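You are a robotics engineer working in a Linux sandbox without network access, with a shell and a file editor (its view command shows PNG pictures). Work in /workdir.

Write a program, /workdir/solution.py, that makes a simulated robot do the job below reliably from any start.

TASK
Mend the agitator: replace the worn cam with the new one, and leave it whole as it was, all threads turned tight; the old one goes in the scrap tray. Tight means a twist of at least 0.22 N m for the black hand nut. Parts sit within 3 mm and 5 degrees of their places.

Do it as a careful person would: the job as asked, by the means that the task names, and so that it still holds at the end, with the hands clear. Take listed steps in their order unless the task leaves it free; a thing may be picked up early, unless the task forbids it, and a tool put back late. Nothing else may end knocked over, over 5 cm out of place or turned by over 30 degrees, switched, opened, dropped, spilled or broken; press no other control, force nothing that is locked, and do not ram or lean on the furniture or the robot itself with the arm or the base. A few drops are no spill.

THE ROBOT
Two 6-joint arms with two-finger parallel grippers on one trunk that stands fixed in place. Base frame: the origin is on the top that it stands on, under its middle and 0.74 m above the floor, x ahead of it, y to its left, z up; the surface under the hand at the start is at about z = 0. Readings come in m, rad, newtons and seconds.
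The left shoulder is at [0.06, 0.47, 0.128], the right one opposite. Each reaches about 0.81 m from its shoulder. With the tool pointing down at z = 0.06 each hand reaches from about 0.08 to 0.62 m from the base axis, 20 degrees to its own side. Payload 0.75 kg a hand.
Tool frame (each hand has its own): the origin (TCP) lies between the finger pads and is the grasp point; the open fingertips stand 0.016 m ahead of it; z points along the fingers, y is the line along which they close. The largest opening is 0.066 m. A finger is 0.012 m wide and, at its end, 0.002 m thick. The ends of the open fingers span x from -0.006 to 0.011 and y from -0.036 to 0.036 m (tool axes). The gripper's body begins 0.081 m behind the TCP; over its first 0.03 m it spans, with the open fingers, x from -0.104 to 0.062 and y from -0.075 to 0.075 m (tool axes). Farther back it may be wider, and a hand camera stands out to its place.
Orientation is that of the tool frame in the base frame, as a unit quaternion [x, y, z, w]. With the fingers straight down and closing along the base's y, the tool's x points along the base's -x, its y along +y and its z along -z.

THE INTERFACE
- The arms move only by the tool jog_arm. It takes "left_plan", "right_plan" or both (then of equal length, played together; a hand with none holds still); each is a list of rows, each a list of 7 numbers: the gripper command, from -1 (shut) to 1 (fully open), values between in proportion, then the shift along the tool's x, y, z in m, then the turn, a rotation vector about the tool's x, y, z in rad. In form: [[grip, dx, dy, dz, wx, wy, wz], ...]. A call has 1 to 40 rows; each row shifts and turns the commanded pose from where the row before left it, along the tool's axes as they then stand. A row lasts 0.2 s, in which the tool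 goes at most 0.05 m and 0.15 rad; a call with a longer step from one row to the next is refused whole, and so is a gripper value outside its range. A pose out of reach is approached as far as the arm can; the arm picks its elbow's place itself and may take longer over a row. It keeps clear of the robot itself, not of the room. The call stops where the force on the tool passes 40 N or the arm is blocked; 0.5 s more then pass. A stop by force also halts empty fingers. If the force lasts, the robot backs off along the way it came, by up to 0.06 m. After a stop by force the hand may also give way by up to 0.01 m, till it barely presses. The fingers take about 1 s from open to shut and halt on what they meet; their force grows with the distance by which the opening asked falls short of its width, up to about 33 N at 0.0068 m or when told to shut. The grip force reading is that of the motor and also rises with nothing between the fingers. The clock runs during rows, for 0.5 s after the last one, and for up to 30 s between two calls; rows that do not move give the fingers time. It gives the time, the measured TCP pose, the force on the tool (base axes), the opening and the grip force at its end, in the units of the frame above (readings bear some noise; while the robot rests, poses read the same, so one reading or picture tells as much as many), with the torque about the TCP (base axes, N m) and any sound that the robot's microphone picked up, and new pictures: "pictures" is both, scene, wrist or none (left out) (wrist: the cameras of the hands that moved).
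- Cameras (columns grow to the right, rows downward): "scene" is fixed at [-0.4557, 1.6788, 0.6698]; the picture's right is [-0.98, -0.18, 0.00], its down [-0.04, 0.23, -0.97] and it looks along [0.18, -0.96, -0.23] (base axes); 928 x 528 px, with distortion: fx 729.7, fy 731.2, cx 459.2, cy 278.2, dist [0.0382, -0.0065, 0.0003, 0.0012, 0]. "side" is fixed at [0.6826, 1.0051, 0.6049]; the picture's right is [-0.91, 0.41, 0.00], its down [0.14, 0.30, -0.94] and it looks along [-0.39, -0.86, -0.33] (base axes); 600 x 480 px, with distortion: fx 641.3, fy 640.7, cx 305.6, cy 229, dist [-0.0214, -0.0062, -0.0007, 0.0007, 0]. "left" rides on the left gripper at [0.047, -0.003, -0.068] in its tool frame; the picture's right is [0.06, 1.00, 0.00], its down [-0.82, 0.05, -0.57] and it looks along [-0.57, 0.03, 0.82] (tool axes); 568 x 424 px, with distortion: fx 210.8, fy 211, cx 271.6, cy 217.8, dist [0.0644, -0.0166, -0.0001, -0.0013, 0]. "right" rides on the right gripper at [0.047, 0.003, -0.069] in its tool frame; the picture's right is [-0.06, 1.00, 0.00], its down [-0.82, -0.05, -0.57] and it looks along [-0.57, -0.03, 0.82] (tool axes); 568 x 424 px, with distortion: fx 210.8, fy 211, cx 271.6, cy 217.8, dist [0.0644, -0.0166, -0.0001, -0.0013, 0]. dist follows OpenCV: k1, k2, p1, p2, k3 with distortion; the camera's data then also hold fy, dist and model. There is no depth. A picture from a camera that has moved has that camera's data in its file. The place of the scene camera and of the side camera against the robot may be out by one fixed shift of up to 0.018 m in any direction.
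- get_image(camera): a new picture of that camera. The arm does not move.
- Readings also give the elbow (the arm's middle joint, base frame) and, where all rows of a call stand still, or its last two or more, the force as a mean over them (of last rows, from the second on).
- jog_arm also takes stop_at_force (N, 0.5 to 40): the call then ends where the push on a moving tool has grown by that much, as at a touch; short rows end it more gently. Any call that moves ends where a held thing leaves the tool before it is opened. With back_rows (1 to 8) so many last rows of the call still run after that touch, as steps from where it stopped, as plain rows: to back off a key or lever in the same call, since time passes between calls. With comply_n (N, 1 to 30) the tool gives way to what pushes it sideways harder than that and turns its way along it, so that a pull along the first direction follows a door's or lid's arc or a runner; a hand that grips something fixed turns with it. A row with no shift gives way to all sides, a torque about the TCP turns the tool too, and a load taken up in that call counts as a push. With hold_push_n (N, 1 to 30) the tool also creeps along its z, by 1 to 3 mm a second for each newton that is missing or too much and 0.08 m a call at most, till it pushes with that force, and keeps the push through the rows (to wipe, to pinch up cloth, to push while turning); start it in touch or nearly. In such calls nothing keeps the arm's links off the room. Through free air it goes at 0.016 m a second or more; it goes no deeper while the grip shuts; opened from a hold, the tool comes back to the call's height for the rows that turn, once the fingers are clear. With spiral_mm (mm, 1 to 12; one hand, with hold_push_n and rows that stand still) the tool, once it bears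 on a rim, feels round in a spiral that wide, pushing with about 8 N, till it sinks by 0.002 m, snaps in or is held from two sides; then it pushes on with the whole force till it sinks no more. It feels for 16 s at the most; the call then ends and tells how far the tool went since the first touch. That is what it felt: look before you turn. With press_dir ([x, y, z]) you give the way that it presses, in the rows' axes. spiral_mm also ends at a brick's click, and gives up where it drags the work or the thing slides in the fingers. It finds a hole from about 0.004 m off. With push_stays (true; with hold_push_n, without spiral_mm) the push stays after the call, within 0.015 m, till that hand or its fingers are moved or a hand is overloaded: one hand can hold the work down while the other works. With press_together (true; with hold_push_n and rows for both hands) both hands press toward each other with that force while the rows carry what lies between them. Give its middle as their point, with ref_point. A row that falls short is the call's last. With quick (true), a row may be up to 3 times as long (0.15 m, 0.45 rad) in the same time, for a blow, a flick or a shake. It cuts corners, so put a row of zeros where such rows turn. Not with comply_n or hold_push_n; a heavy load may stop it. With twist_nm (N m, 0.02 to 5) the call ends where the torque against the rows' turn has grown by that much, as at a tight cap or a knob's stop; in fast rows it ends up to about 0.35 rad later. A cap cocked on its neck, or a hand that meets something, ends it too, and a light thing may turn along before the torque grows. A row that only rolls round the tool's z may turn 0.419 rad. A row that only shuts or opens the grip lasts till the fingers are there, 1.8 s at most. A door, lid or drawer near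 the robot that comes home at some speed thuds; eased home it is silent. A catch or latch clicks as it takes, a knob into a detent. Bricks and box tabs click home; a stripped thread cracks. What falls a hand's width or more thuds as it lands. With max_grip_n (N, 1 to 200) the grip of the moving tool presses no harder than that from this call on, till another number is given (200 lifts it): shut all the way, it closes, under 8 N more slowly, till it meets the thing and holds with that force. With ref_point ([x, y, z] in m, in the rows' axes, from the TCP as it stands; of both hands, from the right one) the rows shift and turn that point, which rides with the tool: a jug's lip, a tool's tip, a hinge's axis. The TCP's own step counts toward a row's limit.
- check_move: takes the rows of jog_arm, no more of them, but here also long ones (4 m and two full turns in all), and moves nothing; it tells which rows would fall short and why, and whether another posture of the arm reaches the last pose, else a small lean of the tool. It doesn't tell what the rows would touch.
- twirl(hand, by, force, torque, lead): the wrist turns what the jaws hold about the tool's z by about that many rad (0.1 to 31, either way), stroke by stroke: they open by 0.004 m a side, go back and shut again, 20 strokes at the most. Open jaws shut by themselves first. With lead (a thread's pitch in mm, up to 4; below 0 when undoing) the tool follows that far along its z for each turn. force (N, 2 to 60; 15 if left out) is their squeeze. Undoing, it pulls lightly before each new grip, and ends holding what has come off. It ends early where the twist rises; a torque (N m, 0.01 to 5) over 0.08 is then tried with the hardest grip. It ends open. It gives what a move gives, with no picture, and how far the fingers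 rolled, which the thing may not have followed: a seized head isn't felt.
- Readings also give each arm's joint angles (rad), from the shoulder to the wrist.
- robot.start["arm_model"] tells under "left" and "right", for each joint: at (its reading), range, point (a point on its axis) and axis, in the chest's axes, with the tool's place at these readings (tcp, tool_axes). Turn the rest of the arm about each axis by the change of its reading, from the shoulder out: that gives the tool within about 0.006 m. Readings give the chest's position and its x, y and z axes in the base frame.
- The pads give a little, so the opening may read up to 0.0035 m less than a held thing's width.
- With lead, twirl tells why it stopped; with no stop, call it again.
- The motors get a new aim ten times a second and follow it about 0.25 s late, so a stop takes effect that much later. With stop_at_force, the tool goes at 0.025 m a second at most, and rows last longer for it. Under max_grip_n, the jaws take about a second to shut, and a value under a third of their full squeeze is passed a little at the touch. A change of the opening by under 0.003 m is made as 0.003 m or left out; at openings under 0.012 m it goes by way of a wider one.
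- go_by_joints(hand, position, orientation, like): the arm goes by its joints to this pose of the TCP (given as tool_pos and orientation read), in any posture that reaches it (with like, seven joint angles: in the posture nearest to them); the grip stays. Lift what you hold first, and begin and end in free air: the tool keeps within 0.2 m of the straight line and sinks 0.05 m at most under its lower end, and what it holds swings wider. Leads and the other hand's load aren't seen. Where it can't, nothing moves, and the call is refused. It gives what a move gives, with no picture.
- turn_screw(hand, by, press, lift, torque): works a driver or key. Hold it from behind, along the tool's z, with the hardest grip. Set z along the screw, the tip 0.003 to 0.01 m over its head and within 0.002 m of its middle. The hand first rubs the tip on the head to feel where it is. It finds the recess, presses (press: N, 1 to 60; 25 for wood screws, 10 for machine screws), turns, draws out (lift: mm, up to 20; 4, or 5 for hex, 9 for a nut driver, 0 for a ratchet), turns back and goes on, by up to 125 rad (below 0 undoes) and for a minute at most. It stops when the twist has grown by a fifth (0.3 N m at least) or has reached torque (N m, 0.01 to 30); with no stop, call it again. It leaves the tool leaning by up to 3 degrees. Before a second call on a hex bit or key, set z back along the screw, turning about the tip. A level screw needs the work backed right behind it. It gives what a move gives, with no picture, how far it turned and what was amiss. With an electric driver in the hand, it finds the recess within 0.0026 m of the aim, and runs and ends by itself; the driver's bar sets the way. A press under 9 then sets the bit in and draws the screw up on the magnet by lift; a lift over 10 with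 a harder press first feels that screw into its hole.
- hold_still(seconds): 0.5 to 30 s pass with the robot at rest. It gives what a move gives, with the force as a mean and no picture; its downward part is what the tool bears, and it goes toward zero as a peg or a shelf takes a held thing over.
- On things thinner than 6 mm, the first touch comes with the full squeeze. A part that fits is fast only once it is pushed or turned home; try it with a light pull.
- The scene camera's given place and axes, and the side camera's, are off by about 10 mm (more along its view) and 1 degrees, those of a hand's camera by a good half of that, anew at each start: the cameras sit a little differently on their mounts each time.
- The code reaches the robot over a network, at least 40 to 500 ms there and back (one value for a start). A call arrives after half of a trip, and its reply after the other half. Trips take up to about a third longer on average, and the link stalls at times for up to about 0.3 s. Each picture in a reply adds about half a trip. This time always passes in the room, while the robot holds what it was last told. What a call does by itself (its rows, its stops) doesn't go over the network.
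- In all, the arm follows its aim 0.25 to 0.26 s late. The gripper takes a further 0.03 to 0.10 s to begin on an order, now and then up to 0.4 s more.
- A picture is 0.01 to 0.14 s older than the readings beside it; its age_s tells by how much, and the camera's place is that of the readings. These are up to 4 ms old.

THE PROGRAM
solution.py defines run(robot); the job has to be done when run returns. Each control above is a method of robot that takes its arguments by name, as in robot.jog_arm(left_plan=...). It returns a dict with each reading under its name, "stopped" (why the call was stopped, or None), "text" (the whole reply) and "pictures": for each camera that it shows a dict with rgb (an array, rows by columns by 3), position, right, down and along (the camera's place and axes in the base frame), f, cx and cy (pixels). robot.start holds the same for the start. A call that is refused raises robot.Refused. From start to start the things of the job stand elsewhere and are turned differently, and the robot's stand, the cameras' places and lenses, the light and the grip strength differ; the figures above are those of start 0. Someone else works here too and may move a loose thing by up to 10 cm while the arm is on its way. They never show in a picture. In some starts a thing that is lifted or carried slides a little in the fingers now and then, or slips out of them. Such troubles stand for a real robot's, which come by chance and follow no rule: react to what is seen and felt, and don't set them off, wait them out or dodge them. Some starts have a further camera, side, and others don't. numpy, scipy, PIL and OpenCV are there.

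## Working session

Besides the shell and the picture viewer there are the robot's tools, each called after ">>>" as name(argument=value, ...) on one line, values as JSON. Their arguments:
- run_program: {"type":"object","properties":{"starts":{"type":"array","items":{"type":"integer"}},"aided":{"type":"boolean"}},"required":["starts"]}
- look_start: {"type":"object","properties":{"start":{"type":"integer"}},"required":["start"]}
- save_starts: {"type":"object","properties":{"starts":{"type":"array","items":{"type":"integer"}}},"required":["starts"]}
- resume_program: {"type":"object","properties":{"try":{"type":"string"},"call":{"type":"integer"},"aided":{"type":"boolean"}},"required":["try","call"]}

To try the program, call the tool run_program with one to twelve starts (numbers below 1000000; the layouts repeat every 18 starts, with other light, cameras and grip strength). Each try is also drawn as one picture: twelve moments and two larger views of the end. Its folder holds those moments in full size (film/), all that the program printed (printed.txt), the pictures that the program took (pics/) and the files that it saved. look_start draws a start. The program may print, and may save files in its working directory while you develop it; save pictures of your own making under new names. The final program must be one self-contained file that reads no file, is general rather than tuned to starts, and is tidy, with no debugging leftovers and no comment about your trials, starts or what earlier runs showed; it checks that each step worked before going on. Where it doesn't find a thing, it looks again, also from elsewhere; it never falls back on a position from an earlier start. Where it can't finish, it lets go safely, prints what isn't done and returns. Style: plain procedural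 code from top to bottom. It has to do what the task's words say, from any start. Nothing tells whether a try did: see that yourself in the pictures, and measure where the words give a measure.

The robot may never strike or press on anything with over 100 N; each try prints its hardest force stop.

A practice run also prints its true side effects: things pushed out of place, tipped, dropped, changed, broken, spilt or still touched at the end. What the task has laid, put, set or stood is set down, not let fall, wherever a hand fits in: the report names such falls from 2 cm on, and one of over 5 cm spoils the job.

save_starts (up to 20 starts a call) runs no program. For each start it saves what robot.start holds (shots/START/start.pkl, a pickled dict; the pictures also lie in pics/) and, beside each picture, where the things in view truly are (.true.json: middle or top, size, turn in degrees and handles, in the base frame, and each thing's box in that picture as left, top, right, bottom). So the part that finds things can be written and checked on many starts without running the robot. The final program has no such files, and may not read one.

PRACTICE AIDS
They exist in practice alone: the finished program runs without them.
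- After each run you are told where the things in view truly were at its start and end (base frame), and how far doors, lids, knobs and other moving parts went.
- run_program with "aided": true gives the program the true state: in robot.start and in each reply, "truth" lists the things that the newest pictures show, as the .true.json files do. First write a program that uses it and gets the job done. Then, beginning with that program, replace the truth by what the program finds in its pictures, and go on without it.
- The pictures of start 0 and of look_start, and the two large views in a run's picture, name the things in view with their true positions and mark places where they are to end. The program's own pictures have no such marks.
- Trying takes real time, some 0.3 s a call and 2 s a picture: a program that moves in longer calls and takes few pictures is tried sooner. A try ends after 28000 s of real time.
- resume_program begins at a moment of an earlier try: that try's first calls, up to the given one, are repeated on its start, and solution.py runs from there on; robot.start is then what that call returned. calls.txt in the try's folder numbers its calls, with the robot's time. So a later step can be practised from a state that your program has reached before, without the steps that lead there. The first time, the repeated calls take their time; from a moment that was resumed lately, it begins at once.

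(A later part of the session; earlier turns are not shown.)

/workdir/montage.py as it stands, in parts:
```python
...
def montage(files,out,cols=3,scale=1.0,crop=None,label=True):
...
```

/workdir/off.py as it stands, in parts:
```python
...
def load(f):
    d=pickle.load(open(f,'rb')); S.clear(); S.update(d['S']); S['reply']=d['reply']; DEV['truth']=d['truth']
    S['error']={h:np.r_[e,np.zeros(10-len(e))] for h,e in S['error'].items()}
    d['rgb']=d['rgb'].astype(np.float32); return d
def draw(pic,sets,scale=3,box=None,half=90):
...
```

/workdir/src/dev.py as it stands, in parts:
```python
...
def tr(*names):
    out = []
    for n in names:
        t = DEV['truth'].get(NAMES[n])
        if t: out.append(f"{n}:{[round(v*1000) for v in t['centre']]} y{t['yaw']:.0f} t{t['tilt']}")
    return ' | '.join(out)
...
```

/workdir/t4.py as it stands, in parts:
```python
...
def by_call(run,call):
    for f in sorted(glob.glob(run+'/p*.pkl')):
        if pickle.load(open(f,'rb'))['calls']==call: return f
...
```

>>> run_program(starts=[19,63,69,70,59,67,32,73,78,79,80,84], aided=true)

```text
start 19: the program ran to its end; ended at 692 s after 525 calls; force stops 0; side effects: none; picture: runs/026_start19/film.png
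truly, at the start (base frame, m): agitator base middle [0.243, 0.013, 0.096], turned -105.0 degrees; agitator auger middle [0.243, 0.013, 0.09], turned -105.0 degrees; new cam middle [0.295, 0.285, 0.016], turned -90.0 degrees; thrust ring middle [0.243, 0.013, 0.153], turned -105.0 degrees; black hand nut middle [0.243, 0.013, 0.169], turned -105.0 degrees; blue softener cap middle [0.243, 0.013, 0.201], turned -105.0 degrees; worn cam middle [0.243, 0.013, 0.136], turned -105.0 degrees; scrap tray top [0.286, -0.235, 0.005], turned -90.0 degrees; scrap tray middle [0.286, -0.235, 0.015], turned -90.0 degrees; spares tray middle [0.315, 0.24, 0.007], turned -90.0 degrees; agitator leaflet middle [0.541, -0.028, 0.133], turned -91.0 degrees
truly, at the end (base frame, m): agitator base middle [0.25, 0.018, 0.096], turned -106.0 degrees; agitator auger middle [0.251, 0.018, 0.09], turned -104.0 degrees; new cam middle [0.25, 0.018, 0.136], turned -118.0 degrees; thrust ring middle [0.25, 0.018, 0.153], turned -102.0 degrees; black hand nut middle [0.25, 0.018, 0.169], turned -143.0 degrees; blue softener cap middle [0.25, 0.018, 0.201], turned -104.0 degrees; worn cam middle [0.288, -0.233, 0.016], turned -123.0 degrees; scrap tray top [0.286, -0.235, 0.005], turned -90.0 degrees; scrap tray middle [0.286, -0.235, 0.015], turned -90.0 degrees; spares tray middle [0.315, 0.24, 0.007], turned -90.0 degrees
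The agitator is mended, and the worn cam lies in the scrap tray.

start 63: the program ran to its end; ended at 719 s after 525 calls; force stops 0; side effects: none; picture: runs/026_start63/film.png
truly, at the start (base frame, m): agitator base middle [0.2, -0.002, 0.096], turned -108.0 degrees; agitator auger middle [0.2, -0.002, 0.09], turned -108.0 degrees; new cam middle [0.295, 0.285, 0.016], turned -90.0 degrees; thrust ring middle [0.2, -0.002, 0.153], turned -108.0 degrees; black hand nut middle [0.2, -0.002, 0.169], turned -108.0 degrees; blue softener cap middle [0.2, -0.002, 0.201], turned -108.0 degrees; worn cam middle [0.2, -0.002, 0.136], turned -108.0 degrees; scrap tray top [0.278, -0.26, 0.005], turned -75.0 degrees; spares tray middle [0.315, 0.24, 0.007], turned -90.0 degrees; scrap tray middle [0.278, -0.26, 0.015], turned -75.0 degrees; agitator leaflet middle [0.537, -0.052, 0.133], turned -88.0 degrees
truly, at the end (base frame, m): agitator base middle [0.205, -0.008, 0.096], turned -107.0 degrees; agitator auger middle [0.205, -0.008, 0.09], turned -106.0 degrees; new cam middle [0.205, -0.008, 0.136], turned -122.0 degrees; thrust ring middle [0.205, -0.007, 0.153], turned -108.0 degrees; black hand nut middle [0.205, -0.008, 0.169], turned -134.0 degrees; blue softener cap middle [0.205, -0.008, 0.201], turned -108.0 degrees; worn cam middle [0.278, -0.259, 0.016], turned -134.0 degrees; scrap tray top [0.278, -0.26, 0.005], turned -75.0 degrees; scrap tray middle [0.278, -0.26, 0.015], turned -75.0 degrees; spares tray middle [0.315, 0.24, 0.007], turned -90.0 degrees
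The agitator is mended, and the worn cam lies in the scrap tray.

start 69: the program ran to its end; ended at 791 s after 587 calls; force stops 0; side effects: none; picture: runs/026_start69/film.png
truly, at the start (base frame, m): agitator base middle [0.23, -0.024, 0.096], turned -139.0 degrees; agitator auger middle [0.23, -0.024, 0.09], turned -139.0 degrees; new cam middle [0.295, 0.285, 0.016], turned -90.0 degrees; thrust ring middle [0.23, -0.024, 0.153], turned -139.0 degrees; black hand nut middle [0.23, -0.024, 0.169], turned -139.0 degrees; blue softener cap middle [0.23, -0.024, 0.201], turned -139.0 degrees; worn cam middle [0.23, -0.024, 0.136], turned -139.0 degrees; scrap tray top [0.292, -0.264, 0.005], turned -67.0 degrees; scrap tray middle [0.292, -0.264, 0.015], turned -67.0 degrees; spares tray middle [0.315, 0.24, 0.007], turned -90.0 degrees; agitator leaflet middle [0.527, -0.047, 0.133], turned -93.0 degrees
truly, at the end (base frame, m): agitator base middle [0.237, -0.039, 0.096], turned -139.0 degrees; agitator auger middle [0.237, -0.039, 0.09], turned -138.0 degrees; new cam middle [0.237, -0.04, 0.136], turned -122.0 degrees; thrust ring middle [0.236, -0.04, 0.153], turned -146.0 degrees; black hand nut middle [0.237, -0.039, 0.169], turned -176.0 degrees; blue softener cap middle [0.237, -0.039, 0.201], turned -145.0 degrees; worn cam middle [0.292, -0.261, 0.016], turned -166.0 degrees; scrap tray top [0.292, -0.264, 0.005], turned -67.0 degrees; scrap tray middle [0.292, -0.264, 0.015], turned -67.0 degrees; spares tray middle [0.315, 0.24, 0.007], turned -90.0 degrees
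The agitator is mended, and the worn cam lies in the scrap tray.

start 70: the program ran to its end; ended at 691 s after 537 calls; force stops 0; side effects: none; picture: runs/026_start70/film.png
truly, at the start (base frame, m): agitator base middle [0.207, 0.004, 0.096], turned -108.0 degrees; agitator auger middle [0.207, 0.004, 0.09], turned -108.0 degrees; new cam middle [0.195, 0.285, 0.016], turned -90.0 degrees; thrust ring middle [0.207, 0.004, 0.153], turned -108.0 degrees; black hand nut middle [0.207, 0.004, 0.169], turned -108.0 degrees; blue softener cap middle [0.207, 0.004, 0.201], turned -108.0 degrees; worn cam middle [0.207, 0.004, 0.136], turned -108.0 degrees; scrap tray top [0.191, -0.283, 0.005], turned -77.0 degrees; agitator leaflet middle [0.442, -0.02, 0.133], turned -90.0 degrees; spares tray middle [0.215, 0.24, 0.007], turned -90.0 degrees; scrap tray middle [0.191, -0.283, 0.015], turned -77.0 degrees
truly, at the end (base frame, m): agitator base middle [0.21, 0.009, 0.096], turned -109.0 degrees; agitator auger middle [0.211, 0.009, 0.09], turned -110.0 degrees; new cam middle [0.21, 0.009, 0.136], turned -122.0 degrees; thrust ring middle [0.211, 0.009, 0.153], turned -107.0 degrees; black hand nut middle [0.21, 0.009, 0.169], turned -136.0 degrees; blue softener cap middle [0.21, 0.009, 0.201], turned -110.0 degrees; worn cam middle [0.192, -0.285, 0.016], turned -124.0 degrees; scrap tray top [0.191, -0.283, 0.005], turned -77.0 degrees; scrap tray middle [0.191, -0.283, 0.015], turned -77.0 degrees; spares tray middle [0.215, 0.24, 0.007], turned -90.0 degrees
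The agitator is mended, and the worn cam lies in the scrap tray.

start 59: the program ran to its end; ended at 944 s after 661 calls; force stops 0; side effects: none; picture: runs/026_start59/film.png
truly, at the start (base frame, m): agitator base middle [0.18, -0.115, 0.096], turned -80.0 degrees; agitator auger middle [0.18, -0.115, 0.09], turned -80.0 degrees; new cam middle [0.245, 0.235, 0.016], turned -90.0 degrees; thrust ring middle [0.18, -0.115, 0.153], turned -80.0 degrees; black hand nut middle [0.18, -0.115, 0.169], turned -80.0 degrees; blue softener cap middle [0.18, -0.115, 0.201], turned -80.0 degrees; worn cam middle [0.18, -0.115, 0.136], turned -80.0 degrees; scrap tray top [0.263, -0.328, 0.005], turned -93.0 degrees; scrap tray middle [0.263, -0.328, 0.015], turned -93.0 degrees; spares tray middle [0.265, 0.19, 0.007], turned -90.0 degrees
truly, at the end (base frame, m): agitator base middle [0.185, -0.116, 0.096], turned -77.0 degrees; agitator auger middle [0.185, -0.117, 0.09], turned -72.0 degrees; new cam middle [0.185, -0.117, 0.136], turned 145.0 degrees; thrust ring middle [0.184, -0.116, 0.153], turned -75.0 degrees; black hand nut middle [0.185, -0.116, 0.169], turned -160.0 degrees; blue softener cap middle [0.185, -0.116, 0.201], turned -79.0 degrees; worn cam middle [0.263, -0.328, 0.016], turned -112.0 degrees; scrap tray top [0.263, -0.328, 0.005], turned -93.0 degrees; scrap tray middle [0.263, -0.328, 0.015], turned -93.0 degrees; spares tray middle [0.265, 0.19, 0.007], turned -90.0 degrees
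The agitator is mended, and the worn cam lies in the scrap tray.

start 67: the program ran to its end; ended at 791 s after 547 calls; force stops 0; side effects: none; picture: runs/026_start67/film.png
truly, at the start (base frame, m): agitator base middle [0.26, 0.025, 0.096], turned -89.0 degrees; agitator auger middle [0.26, 0.025, 0.09], turned -89.0 degrees; new cam middle [0.245, 0.335, 0.016], turned -90.0 degrees; thrust ring middle [0.26, 0.025, 0.153], turned -89.0 degrees; black hand nut middle [0.26, 0.025, 0.169], turned -89.0 degrees; blue softener cap middle [0.26, 0.025, 0.201], turned -89.0 degrees; worn cam middle [0.26, 0.025, 0.136], turned -89.0 degrees; scrap tray top [0.245, -0.17, 0.005], turned -110.0 degrees; spares tray middle [0.265, 0.29, 0.007], turned -90.0 degrees; agitator leaflet middle [0.485, 0.007, 0.133], turned -88.0 degrees; scrap tray middle [0.245, -0.17, 0.015], turned -110.0 degrees
truly, at the end (base frame, m): agitator base middle [0.264, 0.033, 0.096], turned -87.0 degrees; agitator auger middle [0.264, 0.033, 0.09], turned -86.0 degrees; new cam middle [0.264, 0.033, 0.136], turned -112.0 degrees; thrust ring middle [0.264, 0.033, 0.153], turned -88.0 degrees; black hand nut middle [0.264, 0.033, 0.169], turned -128.0 degrees; blue softener cap middle [0.264, 0.033, 0.201], turned -95.0 degrees; worn cam middle [0.245, -0.184, 0.016], turned -98.0 degrees; scrap tray top [0.245, -0.17, 0.005], turned -110.0 degrees; spares tray middle [0.265, 0.29, 0.007], turned -90.0 degrees; scrap tray middle [0.245, -0.17, 0.015], turned -110.0 degrees
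The agitator is mended, and the worn cam lies in the scrap tray.

start 32: the program ran to its end; ended at 655 s after 516 calls; force stops 0; side effects: none; picture: runs/026_start32/film.png
truly, at the start (base frame, m): agitator base middle [0.199, -0.01, 0.096], turned -123.0 degrees; agitator auger middle [0.199, -0.01, 0.09], turned -123.0 degrees; new cam middle [0.295, 0.285, 0.016], turned -90.0 degrees; thrust ring middle [0.199, -0.01, 0.153], turned -123.0 degrees; black hand nut middle [0.199, -0.01, 0.169], turned -123.0 degrees; blue softener cap middle [0.199, -0.01, 0.201], turned -123.0 degrees; worn cam middle [0.199, -0.01, 0.136], turned -123.0 degrees; scrap tray top [0.285, -0.279, 0.005], turned -87.0 degrees; agitator leaflet middle [0.526, -0.024, 0.133], turned -89.0 degrees; spares tray middle [0.315, 0.24, 0.007], turned -90.0 degrees; scrap tray middle [0.285, -0.279, 0.015], turned -87.0 degrees
truly, at the end (base frame, m): agitator base middle [0.204, -0.02, 0.096], turned -122.0 degrees; agitator auger middle [0.204, -0.02, 0.09], turned -121.0 degrees; new cam middle [0.204, -0.02, 0.136], turned -125.0 degrees; thrust ring middle [0.204, -0.02, 0.153], turned -122.0 degrees; black hand nut middle [0.204, -0.02, 0.169], turned -169.0 degrees; blue softener cap middle [0.204, -0.02, 0.201], turned -123.0 degrees; worn cam middle [0.288, -0.28, 0.016], turned -155.0 degrees; scrap tray top [0.285, -0.279, 0.005], turned -87.0 degrees; scrap tray middle [0.285, -0.279, 0.015], turned -87.0 degrees; spares tray middle [0.315, 0.24, 0.007], turned -90.0 degrees
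The agitator is mended, and the worn cam lies in the scrap tray.

start 73: the program ran to its end; ended at 733 s after 526 calls; force stops 0; side effects: none; picture: runs/026_start73/film.png
truly, at the start (base frame, m): agitator base middle [0.243, 0.013, 0.096], turned -105.0 degrees; agitator auger middle [0.243, 0.013, 0.09], turned -105.0 degrees; new cam middle [0.295, 0.285, 0.016], turned -90.0 degrees; thrust ring middle [0.243, 0.013, 0.153], turned -105.0 degrees; black hand nut middle [0.243, 0.013, 0.169], turned -105.0 degrees; blue softener cap middle [0.243, 0.013, 0.201], turned -105.0 degrees; worn cam middle [0.243, 0.013, 0.136], turned -105.0 degrees; scrap tray top [0.286, -0.235, 0.005], turned -90.0 degrees; scrap tray middle [0.286, -0.235, 0.015], turned -90.0 degrees; spares tray middle [0.315, 0.24, 0.007], turned -90.0 degrees; agitator leaflet middle [0.541, -0.028, 0.133], turned -91.0 degrees
truly, at the end (base frame, m): agitator base middle [0.249, 0.018, 0.096], turned -105.0 degrees; agitator auger middle [0.25, 0.018, 0.09], turned -104.0 degrees; new cam middle [0.249, 0.019, 0.136], turned -117.0 degrees; thrust ring middle [0.249, 0.019, 0.153], turned -103.0 degrees; black hand nut middle [0.249, 0.018, 0.169], turned -130.0 degrees; blue softener cap middle [0.249, 0.018, 0.201], turned -104.0 degrees; worn cam middle [0.286, -0.235, 0.016], turned -121.0 degrees; scrap tray top [0.286, -0.235, 0.005], turned -90.0 degrees; scrap tray middle [0.286, -0.235, 0.015], turned -90.0 degrees; spares tray middle [0.315, 0.24, 0.007], turned -90.0 degrees
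The agitator is mended, and the worn cam lies in the scrap tray.

start 78: the program ran to its end; ended at 787 s after 545 calls; force stops 0; side effects: none; picture: runs/026_start78/film.png
truly, at the start (base frame, m): agitator base middle [0.252, 0.007, 0.096], turned -109.0 degrees; agitator auger middle [0.252, 0.007, 0.09], turned -109.0 degrees; new cam middle [0.245, 0.285, 0.016], turned -90.0 degrees; thrust ring middle [0.252, 0.007, 0.153], turned -109.0 degrees; black hand nut middle [0.252, 0.007, 0.169], turned -109.0 degrees; blue softener cap middle [0.252, 0.007, 0.201], turned -109.0 degrees; worn cam middle [0.252, 0.007, 0.136], turned -109.0 degrees; scrap tray top [0.241, -0.277, 0.005], turned -75.0 degrees; agitator leaflet middle [0.494, -0.036, 0.133], turned -90.0 degrees; spares tray middle [0.265, 0.24, 0.007], turned -90.0 degrees; scrap tray middle [0.241, -0.277, 0.015], turned -75.0 degrees
truly, at the end (base frame, m): agitator base middle [0.255, 0.014, 0.096], turned -109.0 degrees; agitator auger middle [0.256, 0.014, 0.09], turned -109.0 degrees; new cam middle [0.255, 0.014, 0.136], turned -118.0 degrees; thrust ring middle [0.256, 0.014, 0.153], turned -105.0 degrees; black hand nut middle [0.255, 0.014, 0.169], turned -149.0 degrees; blue softener cap middle [0.255, 0.014, 0.201], turned -102.0 degrees; worn cam middle [0.241, -0.278, 0.016], turned -123.0 degrees; scrap tray top [0.241, -0.277, 0.005], turned -75.0 degrees; scrap tray middle [0.241, -0.277, 0.015], turned -75.0 degrees; spares tray middle [0.265, 0.24, 0.007], turned -90.0 degrees
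The agitator is mended, and the worn cam lies in the scrap tray.

start 79: the program ran to its end; ended at 1023 s after 639 calls; force stops 0; side effects: none; picture: runs/026_start79/film.png
truly, at the start (base frame, m): agitator base middle [0.173, 0.008, 0.096], turned -80.0 degrees; agitator auger middle [0.173, 0.008, 0.09], turned -80.0 degrees; new cam middle [0.195, 0.285, 0.016], turned -90.0 degrees; thrust ring middle [0.173, 0.008, 0.153], turned -80.0 degrees; black hand nut middle [0.173, 0.008, 0.169], turned -80.0 degrees; blue softener cap middle [0.173, 0.008, 0.201], turned -80.0 degrees; worn cam middle [0.173, 0.008, 0.136], turned -80.0 degrees; scrap tray top [0.199, -0.243, 0.005], turned -108.0 degrees; agitator leaflet middle [0.439, -0.041, 0.133], turned -88.0 degrees; spares tray middle [0.215, 0.24, 0.007], turned -90.0 degrees; scrap tray middle [0.199, -0.243, 0.015], turned -108.0 degrees
truly, at the end (base frame, m): agitator base middle [0.177, 0.025, 0.096], turned -78.0 degrees; agitator auger middle [0.177, 0.025, 0.09], turned -76.0 degrees; new cam middle [0.177, 0.025, 0.136], turned -121.0 degrees; thrust ring middle [0.177, 0.025, 0.153], turned -75.0 degrees; black hand nut middle [0.177, 0.025, 0.169], turned -123.0 degrees; blue softener cap middle [0.177, 0.025, 0.201], turned -71.0 degrees; worn cam middle [0.198, -0.243, 0.016], turned -97.0 degrees; scrap tray top [0.199, -0.243, 0.005], turned -108.0 degrees; scrap tray middle [0.199, -0.243, 0.015], turned -108.0 degrees; spares tray middle [0.215, 0.24, 0.007], turned -90.0 degrees; agitator leaflet middle [0.439, -0.041, 0.133], turned -88.0 degrees
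The agitator is mended, and the worn cam lies in the scrap tray.

start 80: the program ran to its end; ended at 846 s after 546 calls; force stops 0; side effects: none; picture: runs/026_start80/film.png
truly, at the start (base frame, m): agitator base middle [0.196, -0.047, 0.096], turned -101.0 degrees; agitator auger middle [0.196, -0.047, 0.09], turned -101.0 degrees; new cam middle [0.245, 0.235, 0.016], turned -90.0 degrees; thrust ring middle [0.196, -0.047, 0.153], turned -101.0 degrees; black hand nut middle [0.196, -0.047, 0.169], turned -101.0 degrees; blue softener cap middle [0.196, -0.047, 0.201], turned -101.0 degrees; worn cam middle [0.196, -0.047, 0.136], turned -101.0 degrees; scrap tray top [0.26, -0.335, 0.005], turned -83.0 degrees; scrap tray middle [0.26, -0.335, 0.015], turned -83.0 degrees; agitator leaflet middle [0.489, -0.09, 0.133], turned -92.0 degrees; spares tray middle [0.265, 0.19, 0.007], turned -90.0 degrees
truly, at the end (base frame, m): agitator base middle [0.196, -0.055, 0.096], turned -102.0 degrees; agitator auger middle [0.197, -0.055, 0.09], turned -102.0 degrees; new cam middle [0.197, -0.055, 0.136], turned -125.0 degrees; thrust ring middle [0.196, -0.054, 0.153], turned -106.0 degrees; black hand nut middle [0.196, -0.055, 0.169], turned 177.0 degrees; blue softener cap middle [0.196, -0.055, 0.201], turned -107.0 degrees; worn cam middle [0.262, -0.335, 0.016], turned -132.0 degrees; scrap tray top [0.26, -0.335, 0.005], turned -83.0 degrees; scrap tray middle [0.26, -0.335, 0.015], turned -83.0 degrees; spares tray middle [0.265, 0.19, 0.007], turned -90.0 degrees; agitator leaflet middle [0.489, -0.09, 0.133], turned -92.0 degrees
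The agitator is mended, and the worn cam lies in the scrap tray.

start 84: the program ran to its end; ended at 707 s after 536 calls; force stops 0; side effects: none; picture: runs/026_start84/film.png
truly, at the start (base frame, m): agitator base middle [0.189, -0.028, 0.096], turned -109.0 degrees; agitator auger middle [0.189, -0.028, 0.09], turned -109.0 degrees; new cam middle [0.195, 0.285, 0.016], turned -90.0 degrees; thrust ring middle [0.189, -0.028, 0.153], turned -109.0 degrees; black hand nut middle [0.189, -0.028, 0.169], turned -109.0 degrees; blue softener cap middle [0.189, -0.028, 0.201], turned -109.0 degrees; worn cam middle [0.189, -0.028, 0.136], turned -109.0 degrees; scrap tray top [0.204, -0.257, 0.005], turned -109.0 degrees; agitator leaflet middle [0.421, -0.015, 0.133], turned -92.0 degrees; spares tray middle [0.215, 0.24, 0.007], turned -90.0 degrees; scrap tray middle [0.204, -0.257, 0.015], turned -109.0 degrees
truly, at the end (base frame, m): agitator base middle [0.191, -0.037, 0.096], turned -107.0 degrees; agitator auger middle [0.191, -0.037, 0.09], turned -105.0 degrees; new cam middle [0.191, -0.037, 0.136], turned -125.0 degrees; thrust ring middle [0.191, -0.037, 0.153], turned -106.0 degrees; black hand nut middle [0.191, -0.037, 0.169], turned -134.0 degrees; blue softener cap middle [0.191, -0.037, 0.201], turned -108.0 degrees; worn cam middle [0.205, -0.256, 0.016], turned -120.0 degrees; scrap tray top [0.204, -0.257, 0.005], turned -109.0 degrees; scrap tray middle [0.204, -0.257, 0.015], turned -109.0 degrees; spares tray middle [0.215, 0.24, 0.007], turned -90.0 degrees; agitator leaflet middle [0.421, -0.015, 0.133], turned -92.0 degrees
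The agitator is mended, and the worn cam lies in the scrap tray.
```

```bash
cd /workdir; for d in runs/026_start*; do echo "== $d"; grep -E "TROUBLE|WARNING|recovered|GAVE|go_by" $d/dbg.txt | cut -c1-220; done
```

```text
== runs/026_start19
== runs/026_start32
== runs/026_start59
[276 377s] TROUBLE mount left new cam the new cam could not be lined up with the stud
[361 506s] recovered [] new cam:[73, 164, 11] y155 t0 | base:[182, -118, 96] y-79 t0
== runs/026_start63
== runs/026_start67
== runs/026_start69
[489 666s] TROUBLE mount right cap the cap slipped out of the fingers
[518 700s] recovered ['new cam', 'ring', 'nut'] cap:[103, -145, 20] y-131 t0 | base:[235, -34, 96] y-139 t0
== runs/026_start70
== runs/026_start73
== runs/026_start78
== runs/026_start79
[386 590s] TROUBLE mount left nut the nut slipped out of the fingers
[407 622s] recovered ['new cam', 'ring'] nut:[61, 251, 11] y-116 t0 | base:[174, 16, 96] y-79 t0
[548 878s] TROUBLE mount left cap the cap slipped out of the fingers
[569 910s] recovered ['new cam', 'ring', 'nut'] cap:[78, 200, 20] y-82 t0 | base:[176, 21, 96] y-79 t0
== runs/026_start80
== runs/026_start84
```

View /workdir/runs/026_start59/film.png

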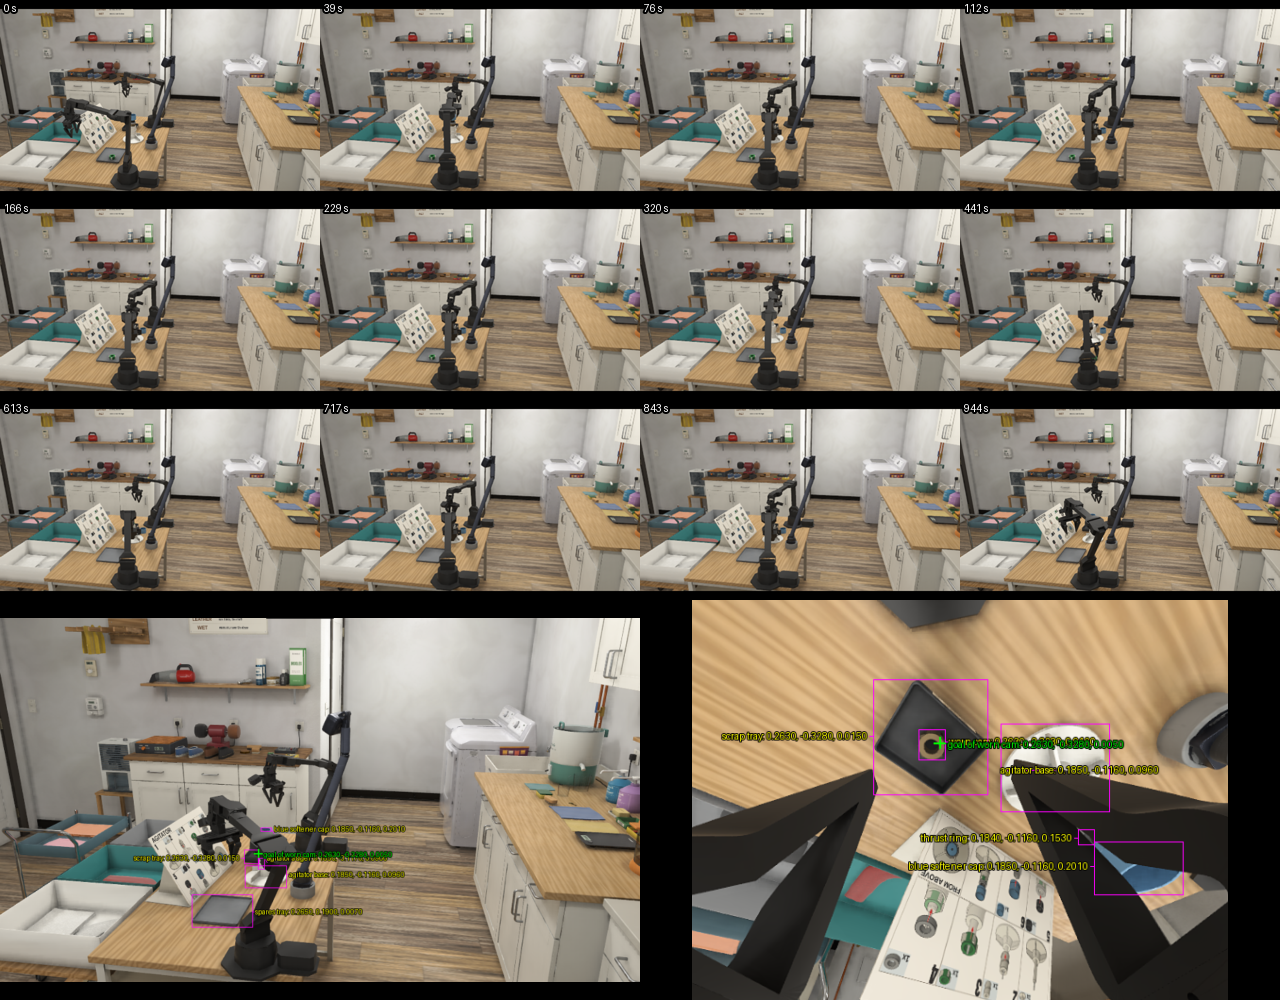

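```bash
cd /workdir && awk -F'[][ ]' '$2>=240 && $2<=400' runs/026_start59/dbg.txt | grep -v creep | cut -c1-200 | head -120
```

```text
[243 341s] shut left [241.66 242.6   26.6 ] z [ 19.32 -15.88] yaw -38.391 F [0.0, -2.0, 0.7] Tz 0.030 w 41.000 22.600 new cam:[245, 235, 16] y-90 t0 | base:[182, -118, 96] y-79 t0
[245 342s] held new cam [-12.05   0.76  50.11] [-56.59   0.6 ] 0.770 57 [25.19 43.82 23.48]
[246 346s]    >> jog_arm {} ["left hand out of reach, approached as far as the arm can: row 7 (row 7: the arm would meet the robot's body; short by 0.008 m and 0.14 rad)"]
[247 346s] held new cam [-14.86   0.79  57.59] [-56.74   0.36] 0.770 57 [23.11 35.63 17.99]
[247 346s] stack left (array([ 194.21, -131.3 ,    0.14]), array([-0.06,  0.03]), np.float64(0.97), 30) base:[182, -118, 96] y-79 t0
[247 346s] line up 103.403 [ -53.48 -364.14    0.11] 10.771
[248 350s]    >> jog_arm {} ['left hand out of reach, approached as far as the arm can: row 12 (row 12: joint 4, 6 at its end (1 is at the shoulder); short by 0.01 m and 0.035 rad)']
[248 350s]      settle [  5.61 -15.03  21.19] [-5.01 -0.45 -1.33]
[249 351s]    >> jog_arm {} ['left hand out of reach, approached as far as the arm can: row 2 (row 2: joint 4, 6 at its end (1 is at the shoulder); short by 0.017 m and 0.07 rad)']
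[249 351s]      settle [ 6.76 -0.77 -0.12] [-2.74 -0.13 -0.74]
[250 352s]    >> jog_arm {} ['left hand out of reach, approached as far as the arm can: row 2 (row 2: joint 4, 6 at its end (1 is at the shoulder); short by 0.007 m and 0.052 rad)']
[250 352s]      settle [  8.54   6.53 -18.32] [-1.13 -0.1  -0.38]
[251 353s]    >> jog_arm {} ['left hand out of reach, approached as far as the arm can: row 2 (row 2: joint 4, 6 at its end (1 is at the shoulder); short by 0.004 m and 0.052 rad)']
[252 353s] held new cam [-12.71   0.62  51.21] [-56.78   0.14] 0.730 54 [24.25 34.06 21.09]
[252 353s] stack left None base:[182, -118, 96] y-79 t0
[252 353s] line up 225.281 [11.19 -0.22  0.01] 1.005
[253 355s]    >> jog_arm {} ['left hand out of reach, approached as far as the arm can: row 2 (row 2: joint 4, 6 at its end (1 is at the shoulder); short by 0.01 m and 0.017 rad)']
[253 355s]      settle [  9.69  -0.08 -17.93] [-0.91  0.47 -0.59]
[254 356s]    >> jog_arm {} ['left hand out of reach, approached as far as the arm can: row 2 (row 2: joint 4, 6 at its end (1 is at the shoulder); short by 0.005 m and 0.07 rad)']
[254 356s]      settle [ 10.4   -0.06 -15.44] [-1.54  0.44 -0.3 ]
[255 357s]    >> jog_arm {} ['left hand out of reach, approached as far as the arm can: row 2 (row 2: joint 4, 6 at its end (1 is at the shoulder); short by 0.007 m and 0.07 rad)']
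[255 357s]      settle [ 10.2    2.24 -20.59] [-0.9   0.33 -0.26]
[256 358s]    >> jog_arm {} ['left hand out of reach, approached as far as the arm can: row 2 (row 2: joint 4, 6 at its end (1 is at the shoulder); short by 0.004 m and 0.07 rad)']
[257 358s] held new cam [-13.15   0.64  51.86] [-56.86   0.21] 0.743 55 [23.37 33.58 20.02]
[257 358s] stack left None base:[182, -118, 96] y-79 t0
[257 358s] line up 225.297 [8.98 3.86 0.01] 1.438
[258 360s]    >> jog_arm {} ['left hand out of reach, approached as far as the arm can: row 2 (row 2: joint 4, 6 at its end (1 is at the shoulder); short by 0.02 m and 0.017 rad)']
[258 360s]      settle [  8.03   5.9  -15.88] [-1.27 -0.05 -0.74]
[259 361s]    >> jog_arm {} ['left hand out of reach, approached as far as the arm can: row 2 (row 2: joint 4, 6 at its end (1 is at the shoulder); short by 0.006 m and 0.052 rad)']
[259 361s]      settle [  8.24   5.87 -14.89] [-1.54  0.26 -0.6 ]
[260 362s]    >> jog_arm {} ['left hand out of reach, approached as far as the arm can: row 2 (row 2: joint 4, 6 at its end (1 is at the shoulder); short by 0.006 m and 0.07 rad)']
[260 362s]      settle [  7.91   5.3  -12.69] [-2.13 -0.1  -0.66]
[261 363s]    >> jog_arm {} ['left hand out of reach, approached as far as the arm can: row 2 (row 2: joint 4, 6 at its end (1 is at the shoulder); short by 0.008 m and 0.07 rad)']
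[262 363s] held new cam [-12.64   0.64  51.11] [-56.77   0.15] 0.757 56 [24.66 35.09 21.4 ]
[262 363s] stack left None base:[182, -118, 96] y-79 t0
[262 363s] line up 218.799 [8.76 4.67 0.01] 0.716
[263 365s]    >> jog_arm {} ['left hand out of reach, approached as far as the arm can: row 2 (row 2: joint 4, 6 at its end (1 is at the shoulder); short by 0.009 m and 0.017 rad)']
[263 365s]      settle [  8.75   1.93 -12.05] [-0.87  0.19 -0.58]
[264 366s]    >> jog_arm {} ['left hand out of reach, approached as far as the arm can: row 2 (row 2: joint 4, 6 at its end (1 is at the shoulder); short by 0.008 m and 0.052 rad)']
[264 366s]      settle [ 8.47  1.06 -7.07] [-2.27 -0.14 -0.62]
[265 367s]    >> jog_arm {} ['left hand out of reach, approached as far as the arm can: row 2 (row 2: joint 4, 6 at its end (1 is at the shoulder); short by 0.01 m and 0.07 rad)']
[265 367s]      settle [  8.37   2.26 -12.82] [-1.66  0.1  -0.66]
[266 368s]    >> jog_arm {} ['left hand out of reach, approached as far as the arm can: row 2 (row 2: joint 4, 6 at its end (1 is at the shoulder); short by 0.007 m and 0.07 rad)']
[267 368s] held new cam [-12.7    0.52  51.2 ] [-56.77   0.16] 0.743 55 [25.01 35.18 22.21]
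[267 368s] stack left None base:[182, -118, 96] y-79 t0
[267 368s] line up 224.924 [9.41 5.97 0.01] 0.741
[268 370s]      settle [ 5.25 -0.14 -8.83] [-1.6   0.36 -1.12]
[269 370s]    >> jog_arm {} ['left hand out of reach, approached as far as the arm can: row 1 (row 1: joint 4, 6 at its end (1 is at the shoulder); short by 0.011 m and 0.052 rad)']
[269 370s]      settle [ 5.17 -0.05 -8.14] [-1.66  0.41 -1.05]
[270 372s]    >> jog_arm {} ['left hand out of reach, approached as far as the arm can: row 2 (row 2: joint 4, 6 at its end (1 is at the shoulder); short by 0.01 m and 0.07 rad)']
[270 372s]      settle [ 4.96 -0.54 -5.06] [-2.37  0.05 -1.22]
[271 373s]    >> jog_arm {} ['left hand out of reach, approached as far as the arm can: row 2 (row 2: joint 4, 6 at its end (1 is at the shoulder); short by 0.011 m and 0.07 rad)']
[272 373s] held new cam [-12.53   0.58  50.94] [-56.75   0.18] 0.757 56 [26.81 36.88 23.39]
[272 373s] stack left None base:[182, -118, 96] y-79 t0
[272 373s] line up 211.546 [6.95 2.46 0.01] 1.703
[273 374s]    >> jog_arm {} ['left hand out of reach, approached as far as the arm can: row 1 (row 1: joint 4, 6 at its end (1 is at the shoulder); short by 0.013 m and 0.017 rad)']
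[273 374s]      settle [  9.     2.78 -10.02] [-1.67  0.53 -0.3 ]
[274 375s]    >> jog_arm {} ['left hand out of reach, approached as far as the arm can: row 2 (row 2: joint 4, 6 at its end (1 is at the shoulder); short by 0.009 m and 0.07 rad)']
[274 375s]      settle [ 9.41  2.55 -9.22] [-2.01  0.49 -0.18]
[275 376s]    >> jog_arm {} ['left hand out of reach, approached as far as the arm can: row 2 (row 2: joint 4, 6 at its end (1 is at the shoulder); short by 0.01 m and 0.07 rad)']
[275 376s]      settle [  8.9    3.47 -15.86] [-1.27  0.52 -0.35]
[276 377s]    >> jog_arm {} ['left hand out of reach, approached as far as the arm can: row 2 (row 2: joint 4, 6 at its end (1 is at the shoulder); short by 0.006 m and 0.07 rad)']
[276 377s] TROUBLE mount left new cam the new cam could not be lined up with the stud
[281 388s] leave new cam [ 0. -5.] [ 0.2  -0.98  0.05]
[284 394s] set down -11.544
[297 412s] see new cam None new cam:[83, 222, 11] y-170 t180
[299 415s] see new cam None new cam:[83, 222, 11] y-170 t180
[301 418s] see new cam (array([ 88.33, 228.27,   6.51]), array([-0.  , -0.01, -1.  ]), np.float64(0.88), 115, array([ 91.12, 168.58, 106.69])) new cam:[83, 222, 11] y-170 t180
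[303 419s] see new cam (array([ 87.86, 227.88,   7.46]), array([ 0., -0., -1.]), np.float64(0.81), 110, array([103.28, 175.59, 117.57])) new cam:[83, 222, 11] y-170 t180
[305 421s] spots [[130. 125.   0.]
[305 421s] take fallen [ 32.31 -35.  ] (np.float64(1.82361706685501), (np.float64(0.0010236395907192626), np.float64(-0.0030204719290502363), np.float64(-0.9999949144427256)))
[307 426s]      settle [ 1.57  4.5  -4.47] [ 0.4  -0.07 -0.72]
[308 428s]      settle [-1.62  0.51  1.32] [-0.02 -0.15 -0.23]
[309 430s]      settle [ 1.56 -1.64  0.47] [ 0.14 -0.07  0.18]
[311 432s] see new cam (array([ 85.29, 229.31,  13.88]), array([ 0.,  0., -1.]), np.float64(0.71), 70, array([ 74.64, 131.6 ,  85.02])) new cam:[83, 222, 11] y-170 t180
[320 441s] shut left [ 89.07 225.15  24.92] z [-21.75  26.39] yaw -50.749 F [1.5, -2.4, 3.5] Tz -0.030 w 40.700 22.600 new cam:[84, 223, 11] y-170 t180 | base:[182, -118, 96] y-79 t0
[321 446s] leave new cam [-60.  50.] [-0.75 -0.66 -0.06]
[324 453s]    >> jog_arm {'stop_at_force': 4} ["stopped in row 7 (left hand): the force on the tool changed by as much as was asked; the commanded pose now lies on the row's line, as far along as the 
[324 453s] set down 2.726
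[330 461s] see new cam (array([135.26, 128.07,  19.87]), array([ 0.78,  0.62, -0.01]), np.float64(0.74), 55, array([106.48, 172.97, 116.3 ])) new cam:[130, 122, 20] y132 t90
[332 463s] see new cam (array([134.37, 123.79,  17.75]), array([ 0.62,  0.77, -0.16]), np.float64(0.55), 41, array([136.82, 169.23, 135.21])) new cam:[130, 122, 20] y132 t90
[334 465s] spots [[ 70. 167.   0.]
[334 465s] take fallen [-51.38 -15.  ] (np.float64(0.8339170905922435), (np.float64(-0.6244239631626234), np.float64(-0.7650005060004268), np.float64(0.15769889044433227)))
[336 470s]      settle [-2.24  7.16 -3.57] [0.81 0.15 0.37]
[337 472s]      settle [ 0.55  1.38 -0.91] [ 0.    0.19 -0.53]
[338 474s]      settle [ 0.95 -0.53 -0.4 ] [-0.16 -0.2   0.34]
[339 474s] see new cam None new cam:[130, 122, 20] y132 t90
[348 483s] shut left [133.6  123.81  28.67] z [ 9.16 11.58] yaw -129.538 F [0.2, 1.9, 2.4] Tz 0.050 w 41.000 22.600 new cam:[133, 122, 20] y136 t90 | base:[182, -118, 96] y-79 t0
[349 487s] leave new cam [-60.  50.] [-0.23 -0.15  0.96]
[352 494s]    >> jog_arm {'stop_at_force': 4} ["stopped in row 5 (left hand): the force on the tool changed by as much as was asked; the commanded pose now lies on the row's line, as far along as the 
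[352 494s] set down 6.831
[353 496s]    >> jog_arm {'stop_at_force': 4} ["stopped in row 3 (left hand): the force on the tool changed by as much as was asked; the commanded pose now lies on the row's line, as far along as the 
[353 496s] set down 4.663
[359 504s] see new cam (array([ 77.33, 170.76,   7.19]), array([-0.,  0.,  1.]), np.float64(0.84), 111, array([ 95.84, 171.18, 110.71])) new cam:[73, 164, 11] y155 t0
[361 506s] see new cam (array([ 77.11, 170.75,   7.8 ]), array([0., 0., 1.]), np.float64(0.9), 123, array([112.2 , 183.02, 126.24])) new cam:[73, 164, 11] y155 t0
[361 506s] recovered [] new cam:[73, 164, 11] y155 t0 | base:[182, -118, 96] y-79 t0
[364 511s] spots [[ -5. 182.   0.]
[368 518s] see new cam (array([ 77.06, 171.01,   7.91]), array([-0.  ,  0.01,  1.  ]), np.float64(0.85), 112, array([ 90.95, 161.28, 104.83])) new cam:[73, 164, 11] y155 t0
[370 520s] see new cam (array([ 77.07, 170.36,   7.72]), array([0., 0., 1.]), np.float64(0.92), 126, array([108.33, 173.8 , 121.29])) new cam:[73, 164, 11] y155 t0
[371 522s]      settle [-0.41 -0.35  0.05] [ 0.46  0.07 -0.22]
[372 524s]      settle [ 2.81  2.46 -1.01] [0.11 0.   0.54]
[373 526s]      settle [-0.36 -0.8  -0.65] [-0.1   0.05 -0.17]
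[374 526s] see new cam (array([ 79.1 , 169.83,   8.97]), array([0.01, 0.01, 1.  ]), np.float64(0.6), 80, array([ 78.69, 142.05,  90.66])) new cam:[73, 164, 11] y155 t0
[382 535s] shut left [ 76.64 173.81  21.76] z [ 11.36 -22.54] yaw -62.894 F [-0.7, 0.2, 2.0] Tz -0.020 w 39.300 22.900 new cam:[73, 164, 11] y155 t0 | base:[182, -118, 96] y-79 t0
[384 537s] held new cam [ 4.75  0.17 21.24] [-25.77  -0.42] 0.583 60 [ 66.65 121.01  75.98]
[386 540s] held new cam [ 4.46  0.16 21.9 ] [-24.29  -0.33] 0.629 66 [ 75.01 140.64  88.13]
[386 540s] stack left (array([ 184.61, -112.7 ,   -1.08]), array([0.01, 0.01]), np.float64(0.95), 36) base:[182, -118, 96] y-79 t0
[386 540s] line up 204.276 [ 23.17 -76.52   0.02] 1.685
[387 542s]      settle [-0.03  2.39 -0.81] [ 0.01 -0.28  0.12]
[388 544s]      settle [-2.55  6.32 10.05] [-1.01 -0.03  0.21]
[389 546s]      settle [ 0.59 -0.23  0.91] [ 0.09 -0.23 -0.07]
[390 546s] held new cam [ 4.48  0.16 21.9 ] [-24.28  -0.37] 0.667 70 [ 78.02 139.78  90.66]
[390 546s] stack left (array([ 184.41, -112.46,    0.13]), array([-0.02,  0.01]), np.float64(0.56), 44) base:[182, -118, 96] y-79 t0
[390 546s] line up 200.868 [0.38 0.02 0.  ] 0.236
```

```bash
cd /workdir && awk -F'[][ ]' '$2>=478 && $2<=520' runs/026_start69/dbg.txt | grep -v -E "creep|settle" | cut -c1-220; echo; awk -F'[][ ]' '($2>=378 && $2<=408) || ($2>=540 && $2<=570)' runs/026_start79/dbg.txt | grep -v -E "creep|settle" | cut -c1-220
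```

```text
[481 657s] see cap (array([ 115.99, -140.3 ,   20.5 ]), array([-0., -0.,  1.]), np.float64(0.84), 91, array([48.6 , 73.67, 93.53])) cap:[105, -139, 20] y-127 t0
[488 664s] shut right [ 116.86 -140.63   27.6 ] z [0.36 0.21] yaw 81.013 F [0.0, -0.5, 6.5] Tz -0.030 w 53.800 32.600 cap:[105, -139, 20] y-127 t0 | base:[234, -34, 96] y-139 t0
[489 666s]    >> jog_arm {} ['stopped in row 5 (right hand): the held thing left the tool; the commanded pose is now the measured one']
[489 666s] TROUBLE mount right cap the cap slipped out of the fingers
[511 689s] eased left [233.07 -35.77 105.35] z [ 18.44 -54.13] yaw -71.202 F [-1.6, 5.8, 5.4] Tz -0.020 w 45.300 32.600 
[512 690s] opened left [233.73 -35.32 102.29] z [ 18.67 -53.98] yaw -70.917 F [0.4, 0.4, 2.5] Tz -0.050 w 66.000 0.100 base:[235, -34, 96] y-139 t0 | scrap:[292, -264, 15] y-67 t0
[516 698s]    cap tell 0.029
[516 698s] see cap (array([ 113.2 , -147.31,   20.59]), array([-0.  , -0.01,  1.  ]), np.float64(0.84), 91, array([ 59.82,  91.05, 114.75])) cap:[103, -145, 20] y-131 t0
[518 700s]    cap tell 0.024
[518 700s] see cap (array([ 113.04, -146.67,   19.34]), array([ 0., -0.,  1.]), np.float64(0.94), 101, array([48.1 , 73.24, 95.48])) cap:[103, -145, 20] y-131 t0
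[518 700s] recovered ['new cam', 'ring', 'nut'] cap:[103, -145, 20] y-131 t0 | base:[235, -34, 96] y-139 t0

[383 585s] shut left [ 72.5  255.84  28.5 ] z [0.16 0.44] yaw -87.425 F [-0.5, -1.3, 3.0] Tz -0.060 w 32.400 31.900 nut:[70, 257, 11] y-134 t0 | base:[174, 15, 96] y-79 t0
[385 587s] held nut [-0.95 -0.03 27.24] [0.18 0.29] 0.753 73 [66.83 67.13 66.37]
[386 590s]    >> jog_arm {} ['heard: thud', 'stopped in row 5 (left hand): the held thing left the tool; the commanded pose is now the measured one']
[386 590s] TROUBLE mount left nut the nut slipped out of the fingers
[400 609s] eased right [180.11  13.3  103.74] z [13.82 55.46] yaw 76.023 F [-0.3, -2.5, 2.3] Tz -0.090 w 47.300 31.000 
[401 610s] opened right [180.78  12.89 100.29] z [14.16 55.28] yaw 75.645 F [0.9, 0.3, -0.7] Tz 0.030 w 66.000 0.200 base:[174, 16, 96] y-79 t0 | scrap:[199, -243, 15] y-108 t0
[405 619s] see nut (array([ 61.95, 248.34,  15.27]), array([0.01, 0.01, 1.  ]), np.float64(0.97), 113, array([73.99, 73.98, 72.43])) nut:[61, 251, 11] y-116 t0
[407 622s] see nut (array([ 61.7 , 248.59,  10.78]), array([ 0., -0.,  1.]), np.float64(0.9), 113, array([78.79, 79.57, 78.06])) nut:[61, 251, 11] y-116 t0
[407 622s] recovered ['new cam', 'ring'] nut:[61, 251, 11] y-116 t0 | base:[174, 16, 96] y-79 t0
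[545 873s] shut left [ 74.16 166.57  26.74] z [0.34 0.34] yaw -88.067 F [-0.3, 0.5, 1.7] Tz -0.030 w 52.600 32.400 cap:[71, 169, 20] y-90 t0 | base:[176, 21, 96] y-79 t0
[547 875s] held cap [-0.18 -0.16 25.82] [ 1.27 -0.03] 0.825 66 [38.54 61.75 76.94]
[548 878s]    >> jog_arm {} ['stopped in row 5 (left hand): the held thing left the tool; the commanded pose is now the measured one']
[548 878s] TROUBLE mount left cap the cap slipped out of the fingers
[562 897s] eased right [181.43  17.79 103.04] z [13.83 55.46] yaw 76.013 F [-0.6, -2.8, 2.8] Tz 0.110 w 47.300 30.900 
[563 899s] opened right [181.18  17.77 100.46] z [13.67 55.44] yaw 76.162 F [-0.2, -0.9, 0.2] Tz 0.050 w 66.000 0.100 base:[176, 21, 96] y-79 t0 | scrap:[199, -243, 15] y-108 t0
[567 907s]    cap tell 1.773
[567 907s] see cap (array([ 79.  , 196.17,  20.76]), array([-0.,  0., -1.]), np.float64(0.96), 88, array([56.06, 80.35, 99.57])) cap:[78, 200, 20] y-82 t0
[569 910s]    cap tell 0.086
[569 910s] see cap (array([ 78.64, 196.65,  19.71]), array([ 0., -0.,  1.]), np.float64(0.94), 101, array([ 59.59,  86.13, 105.73])) cap:[78, 200, 20] y-82 t0
[569 910s] recovered ['new cam', 'ring', 'nut'] cap:[78, 200, 20] y-82 t0 | base:[176, 21, 96] y-79 t0
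```

```bash
cd /workdir && cat t4.py off.py montage.py; ls runs/026_start59 | head -100 | tr '\n' ' '
```

```text
exec(open('off.py').read())
def by_call(run,call):
    for f in sorted(glob.glob(run+'/p*.pkl')):
        if pickle.load(open(f,'rb'))['calls']==call: return f
def shown(run,call,scale=2,box=None,half=100):
    f=by_call(run,call); pic=load(f); sets=[]
    try:
        with open(f[:-3]+'fit','rb') as g:
            while True: sets.append(pickle.load(g)[0])
    except Exception: pass
    return pic,sets
if __name__=='__main__':
    ims=[]
    for run,call in (('runs/018_start0',437),('runs/018_start0',440),('runs/018_start0',456),('runs/018_start0',467),('runs/018_start0',472),('runs/018_start0',475)):
        pic,sets=shown(run,call)
        ims.append(draw(pic,[],scale=2)[:640,240:860])
    montage(ims,'v/a.png',3,1)
import glob,sys,os
src=''.join(open(f).read() for f in sorted(glob.glob('/workdir/src/[a-y]_*.py')))+open('/workdir/src/dev.py').read()
exec(compile(src,'src','exec'))
DEV['offline']=True
from montage import montage
def load(f):
    d=pickle.load(open(f,'rb')); S.clear(); S.update(d['S']); S['reply']=d['reply']; DEV['truth']=d['truth']
    S['error']={h:np.r_[e,np.zeros(10-len(e))] for h,e in S['error'].items()}
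    d['rgb']=d['rgb'].astype(np.float32); return d
def draw(pic,sets,scale=3,box=None,half=90):
    im=cv2.resize(np.clip(pic['rgb'],0,255).astype(np.uint8)[...,::-1],None,fx=scale,fy=scale,interpolation=cv2.INTER_CUBIC).copy()
    cols=[(0,0,255),(0,255,0),(255,255,0),(0,255,255),(255,0,255)]
    for k,px in enumerate(sets):
        for u,v in px: cv2.circle(im,(int((u+.5)*scale*4),int((v+.5)*scale*4)),5,cols[k%5],-1,cv2.LINE_AA,2)
    if box is not None:
        im=cv2.copyMakeBorder(im,*(4*[half*scale]),cv2.BORDER_CONSTANT)
        u,v=(np.clip(box,0,[567,423])*scale).astype(int); im=im[v:v+2*half*scale,u:u+2*half*scale]
    return im
import sys,cv2,numpy as np
def montage(files,out,cols=3,scale=1.0,crop=None,label=True):
    ims=[]
    for f in files:
        im=cv2.imread(f) if isinstance(f,str) else f
        if crop: im=im[crop[1]:crop[3],crop[0]:crop[2]]
        im=cv2.resize(im,None,fx=scale,fy=scale,interpolation=cv2.INTER_CUBIC if scale>1 else cv2.INTER_AREA)
        if label and isinstance(f,str): cv2.putText(im,f[-30:],(3,12),0,0.4,(0,255,255),1)
        ims.append(im)
    h=max(i.shape[0] for i in ims); w=max(i.shape[1] for i in ims)
    rows=(len(ims)+cols-1)//cols
    M=np.zeros((rows*h,cols*w,3),np.uint8)
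    for k,i in enumerate(ims): M[k//cols*h:k//cols*h+i.shape[0],k%cols*w:k%cols*w+i.shape[1]]=i
    cv2.imwrite(out,M)
if __name__=='__main__':
    montage(sys.argv[4:],sys.argv[1],int(sys.argv[2]),float(sys.argv[3]))
calls.txt dbg.txt film film.png p001.fit p001.pkl p002.fit p002.pkl p003.fit p003.pkl p004.fit p004.pkl p005.fit p005.pkl p006.fit p006.pkl p007.fit p007.pkl p008.fit p008.pkl p009.fit p009.pkl p010.fit p010.pkl p011.fit p011.pkl p012.pkl p013.fit p013.pkl p014.fit p014.pkl p015.fit p015.pkl p016.fit p016.pkl p017.pkl p018.fit p018.pkl p019.fit p019.pkl p020.fit p020.pkl p021.fit p021.pkl p022.pkl p023.fit p023.pkl p024.fit p024.pkl p025.fit p025.pkl p026.fit p026.pkl p027.pkl p028.pkl p029.fit p029.pkl p030.fit p030.pkl p031.fit p031.pkl p032.fit p032.pkl p033.fit p033.pkl p034.pkl p035.pkl p036.fit p036.pkl p037.fit p037.pkl p038.fit p038.pkl p039.fit p039.pkl p040.fit p040.pkl p041.fit p041.pkl p042.fit p042.pkl p043.fit p043.pkl p044.fit p044.pkl p045.fit p045.pkl p046.fit p046.pkl p047.fit p047.pkl p048.fit p048.pkl p049.fit p049.pkl p050.fit p050.pkl p051.fit p051.pkl p052.fit 
```

```bash
cd /workdir && cat > t18.py <<'EOF'
exec(open('t4.py').read().split("if __name__")[0])
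ims=[]
for run,call in (('runs/026_start59',245),('runs/026_start59',247),('runs/026_start59',384),('runs/026_start79',567)):
    f=by_call(run,call); pic=load(f); print(f, tr('new cam','cap'), pic['tool'][0]*1e3)
    ims.append(draw(pic,[],scale=1))
montage(ims,'v/a.png',2,1.2)
EOF
python3 t18.py
```

```text
runs/026_start59/p040.pkl new cam:[241, 241, 78] y-89 t1 | cap:[127, -263, 20] y-79 t0 [238.16 249.33  86.91]
runs/026_start59/p041.pkl new cam:[203, 258, 105] y-100 t45 | cap:[127, -263, 20] y-79 t0 [200.91 270.39 107.67]
runs/026_start59/p067.pkl new cam:[74, 173, 75] y156 t1 | cap:[127, -263, 20] y-79 t0 [ 77.92 183.4   84.49]
runs/026_start79/p085.pkl new cam:[176, 21, 136] y-122 t0 | cap:[78, 200, 20] y-82 t0 [108.06 152.47 258.05]
```

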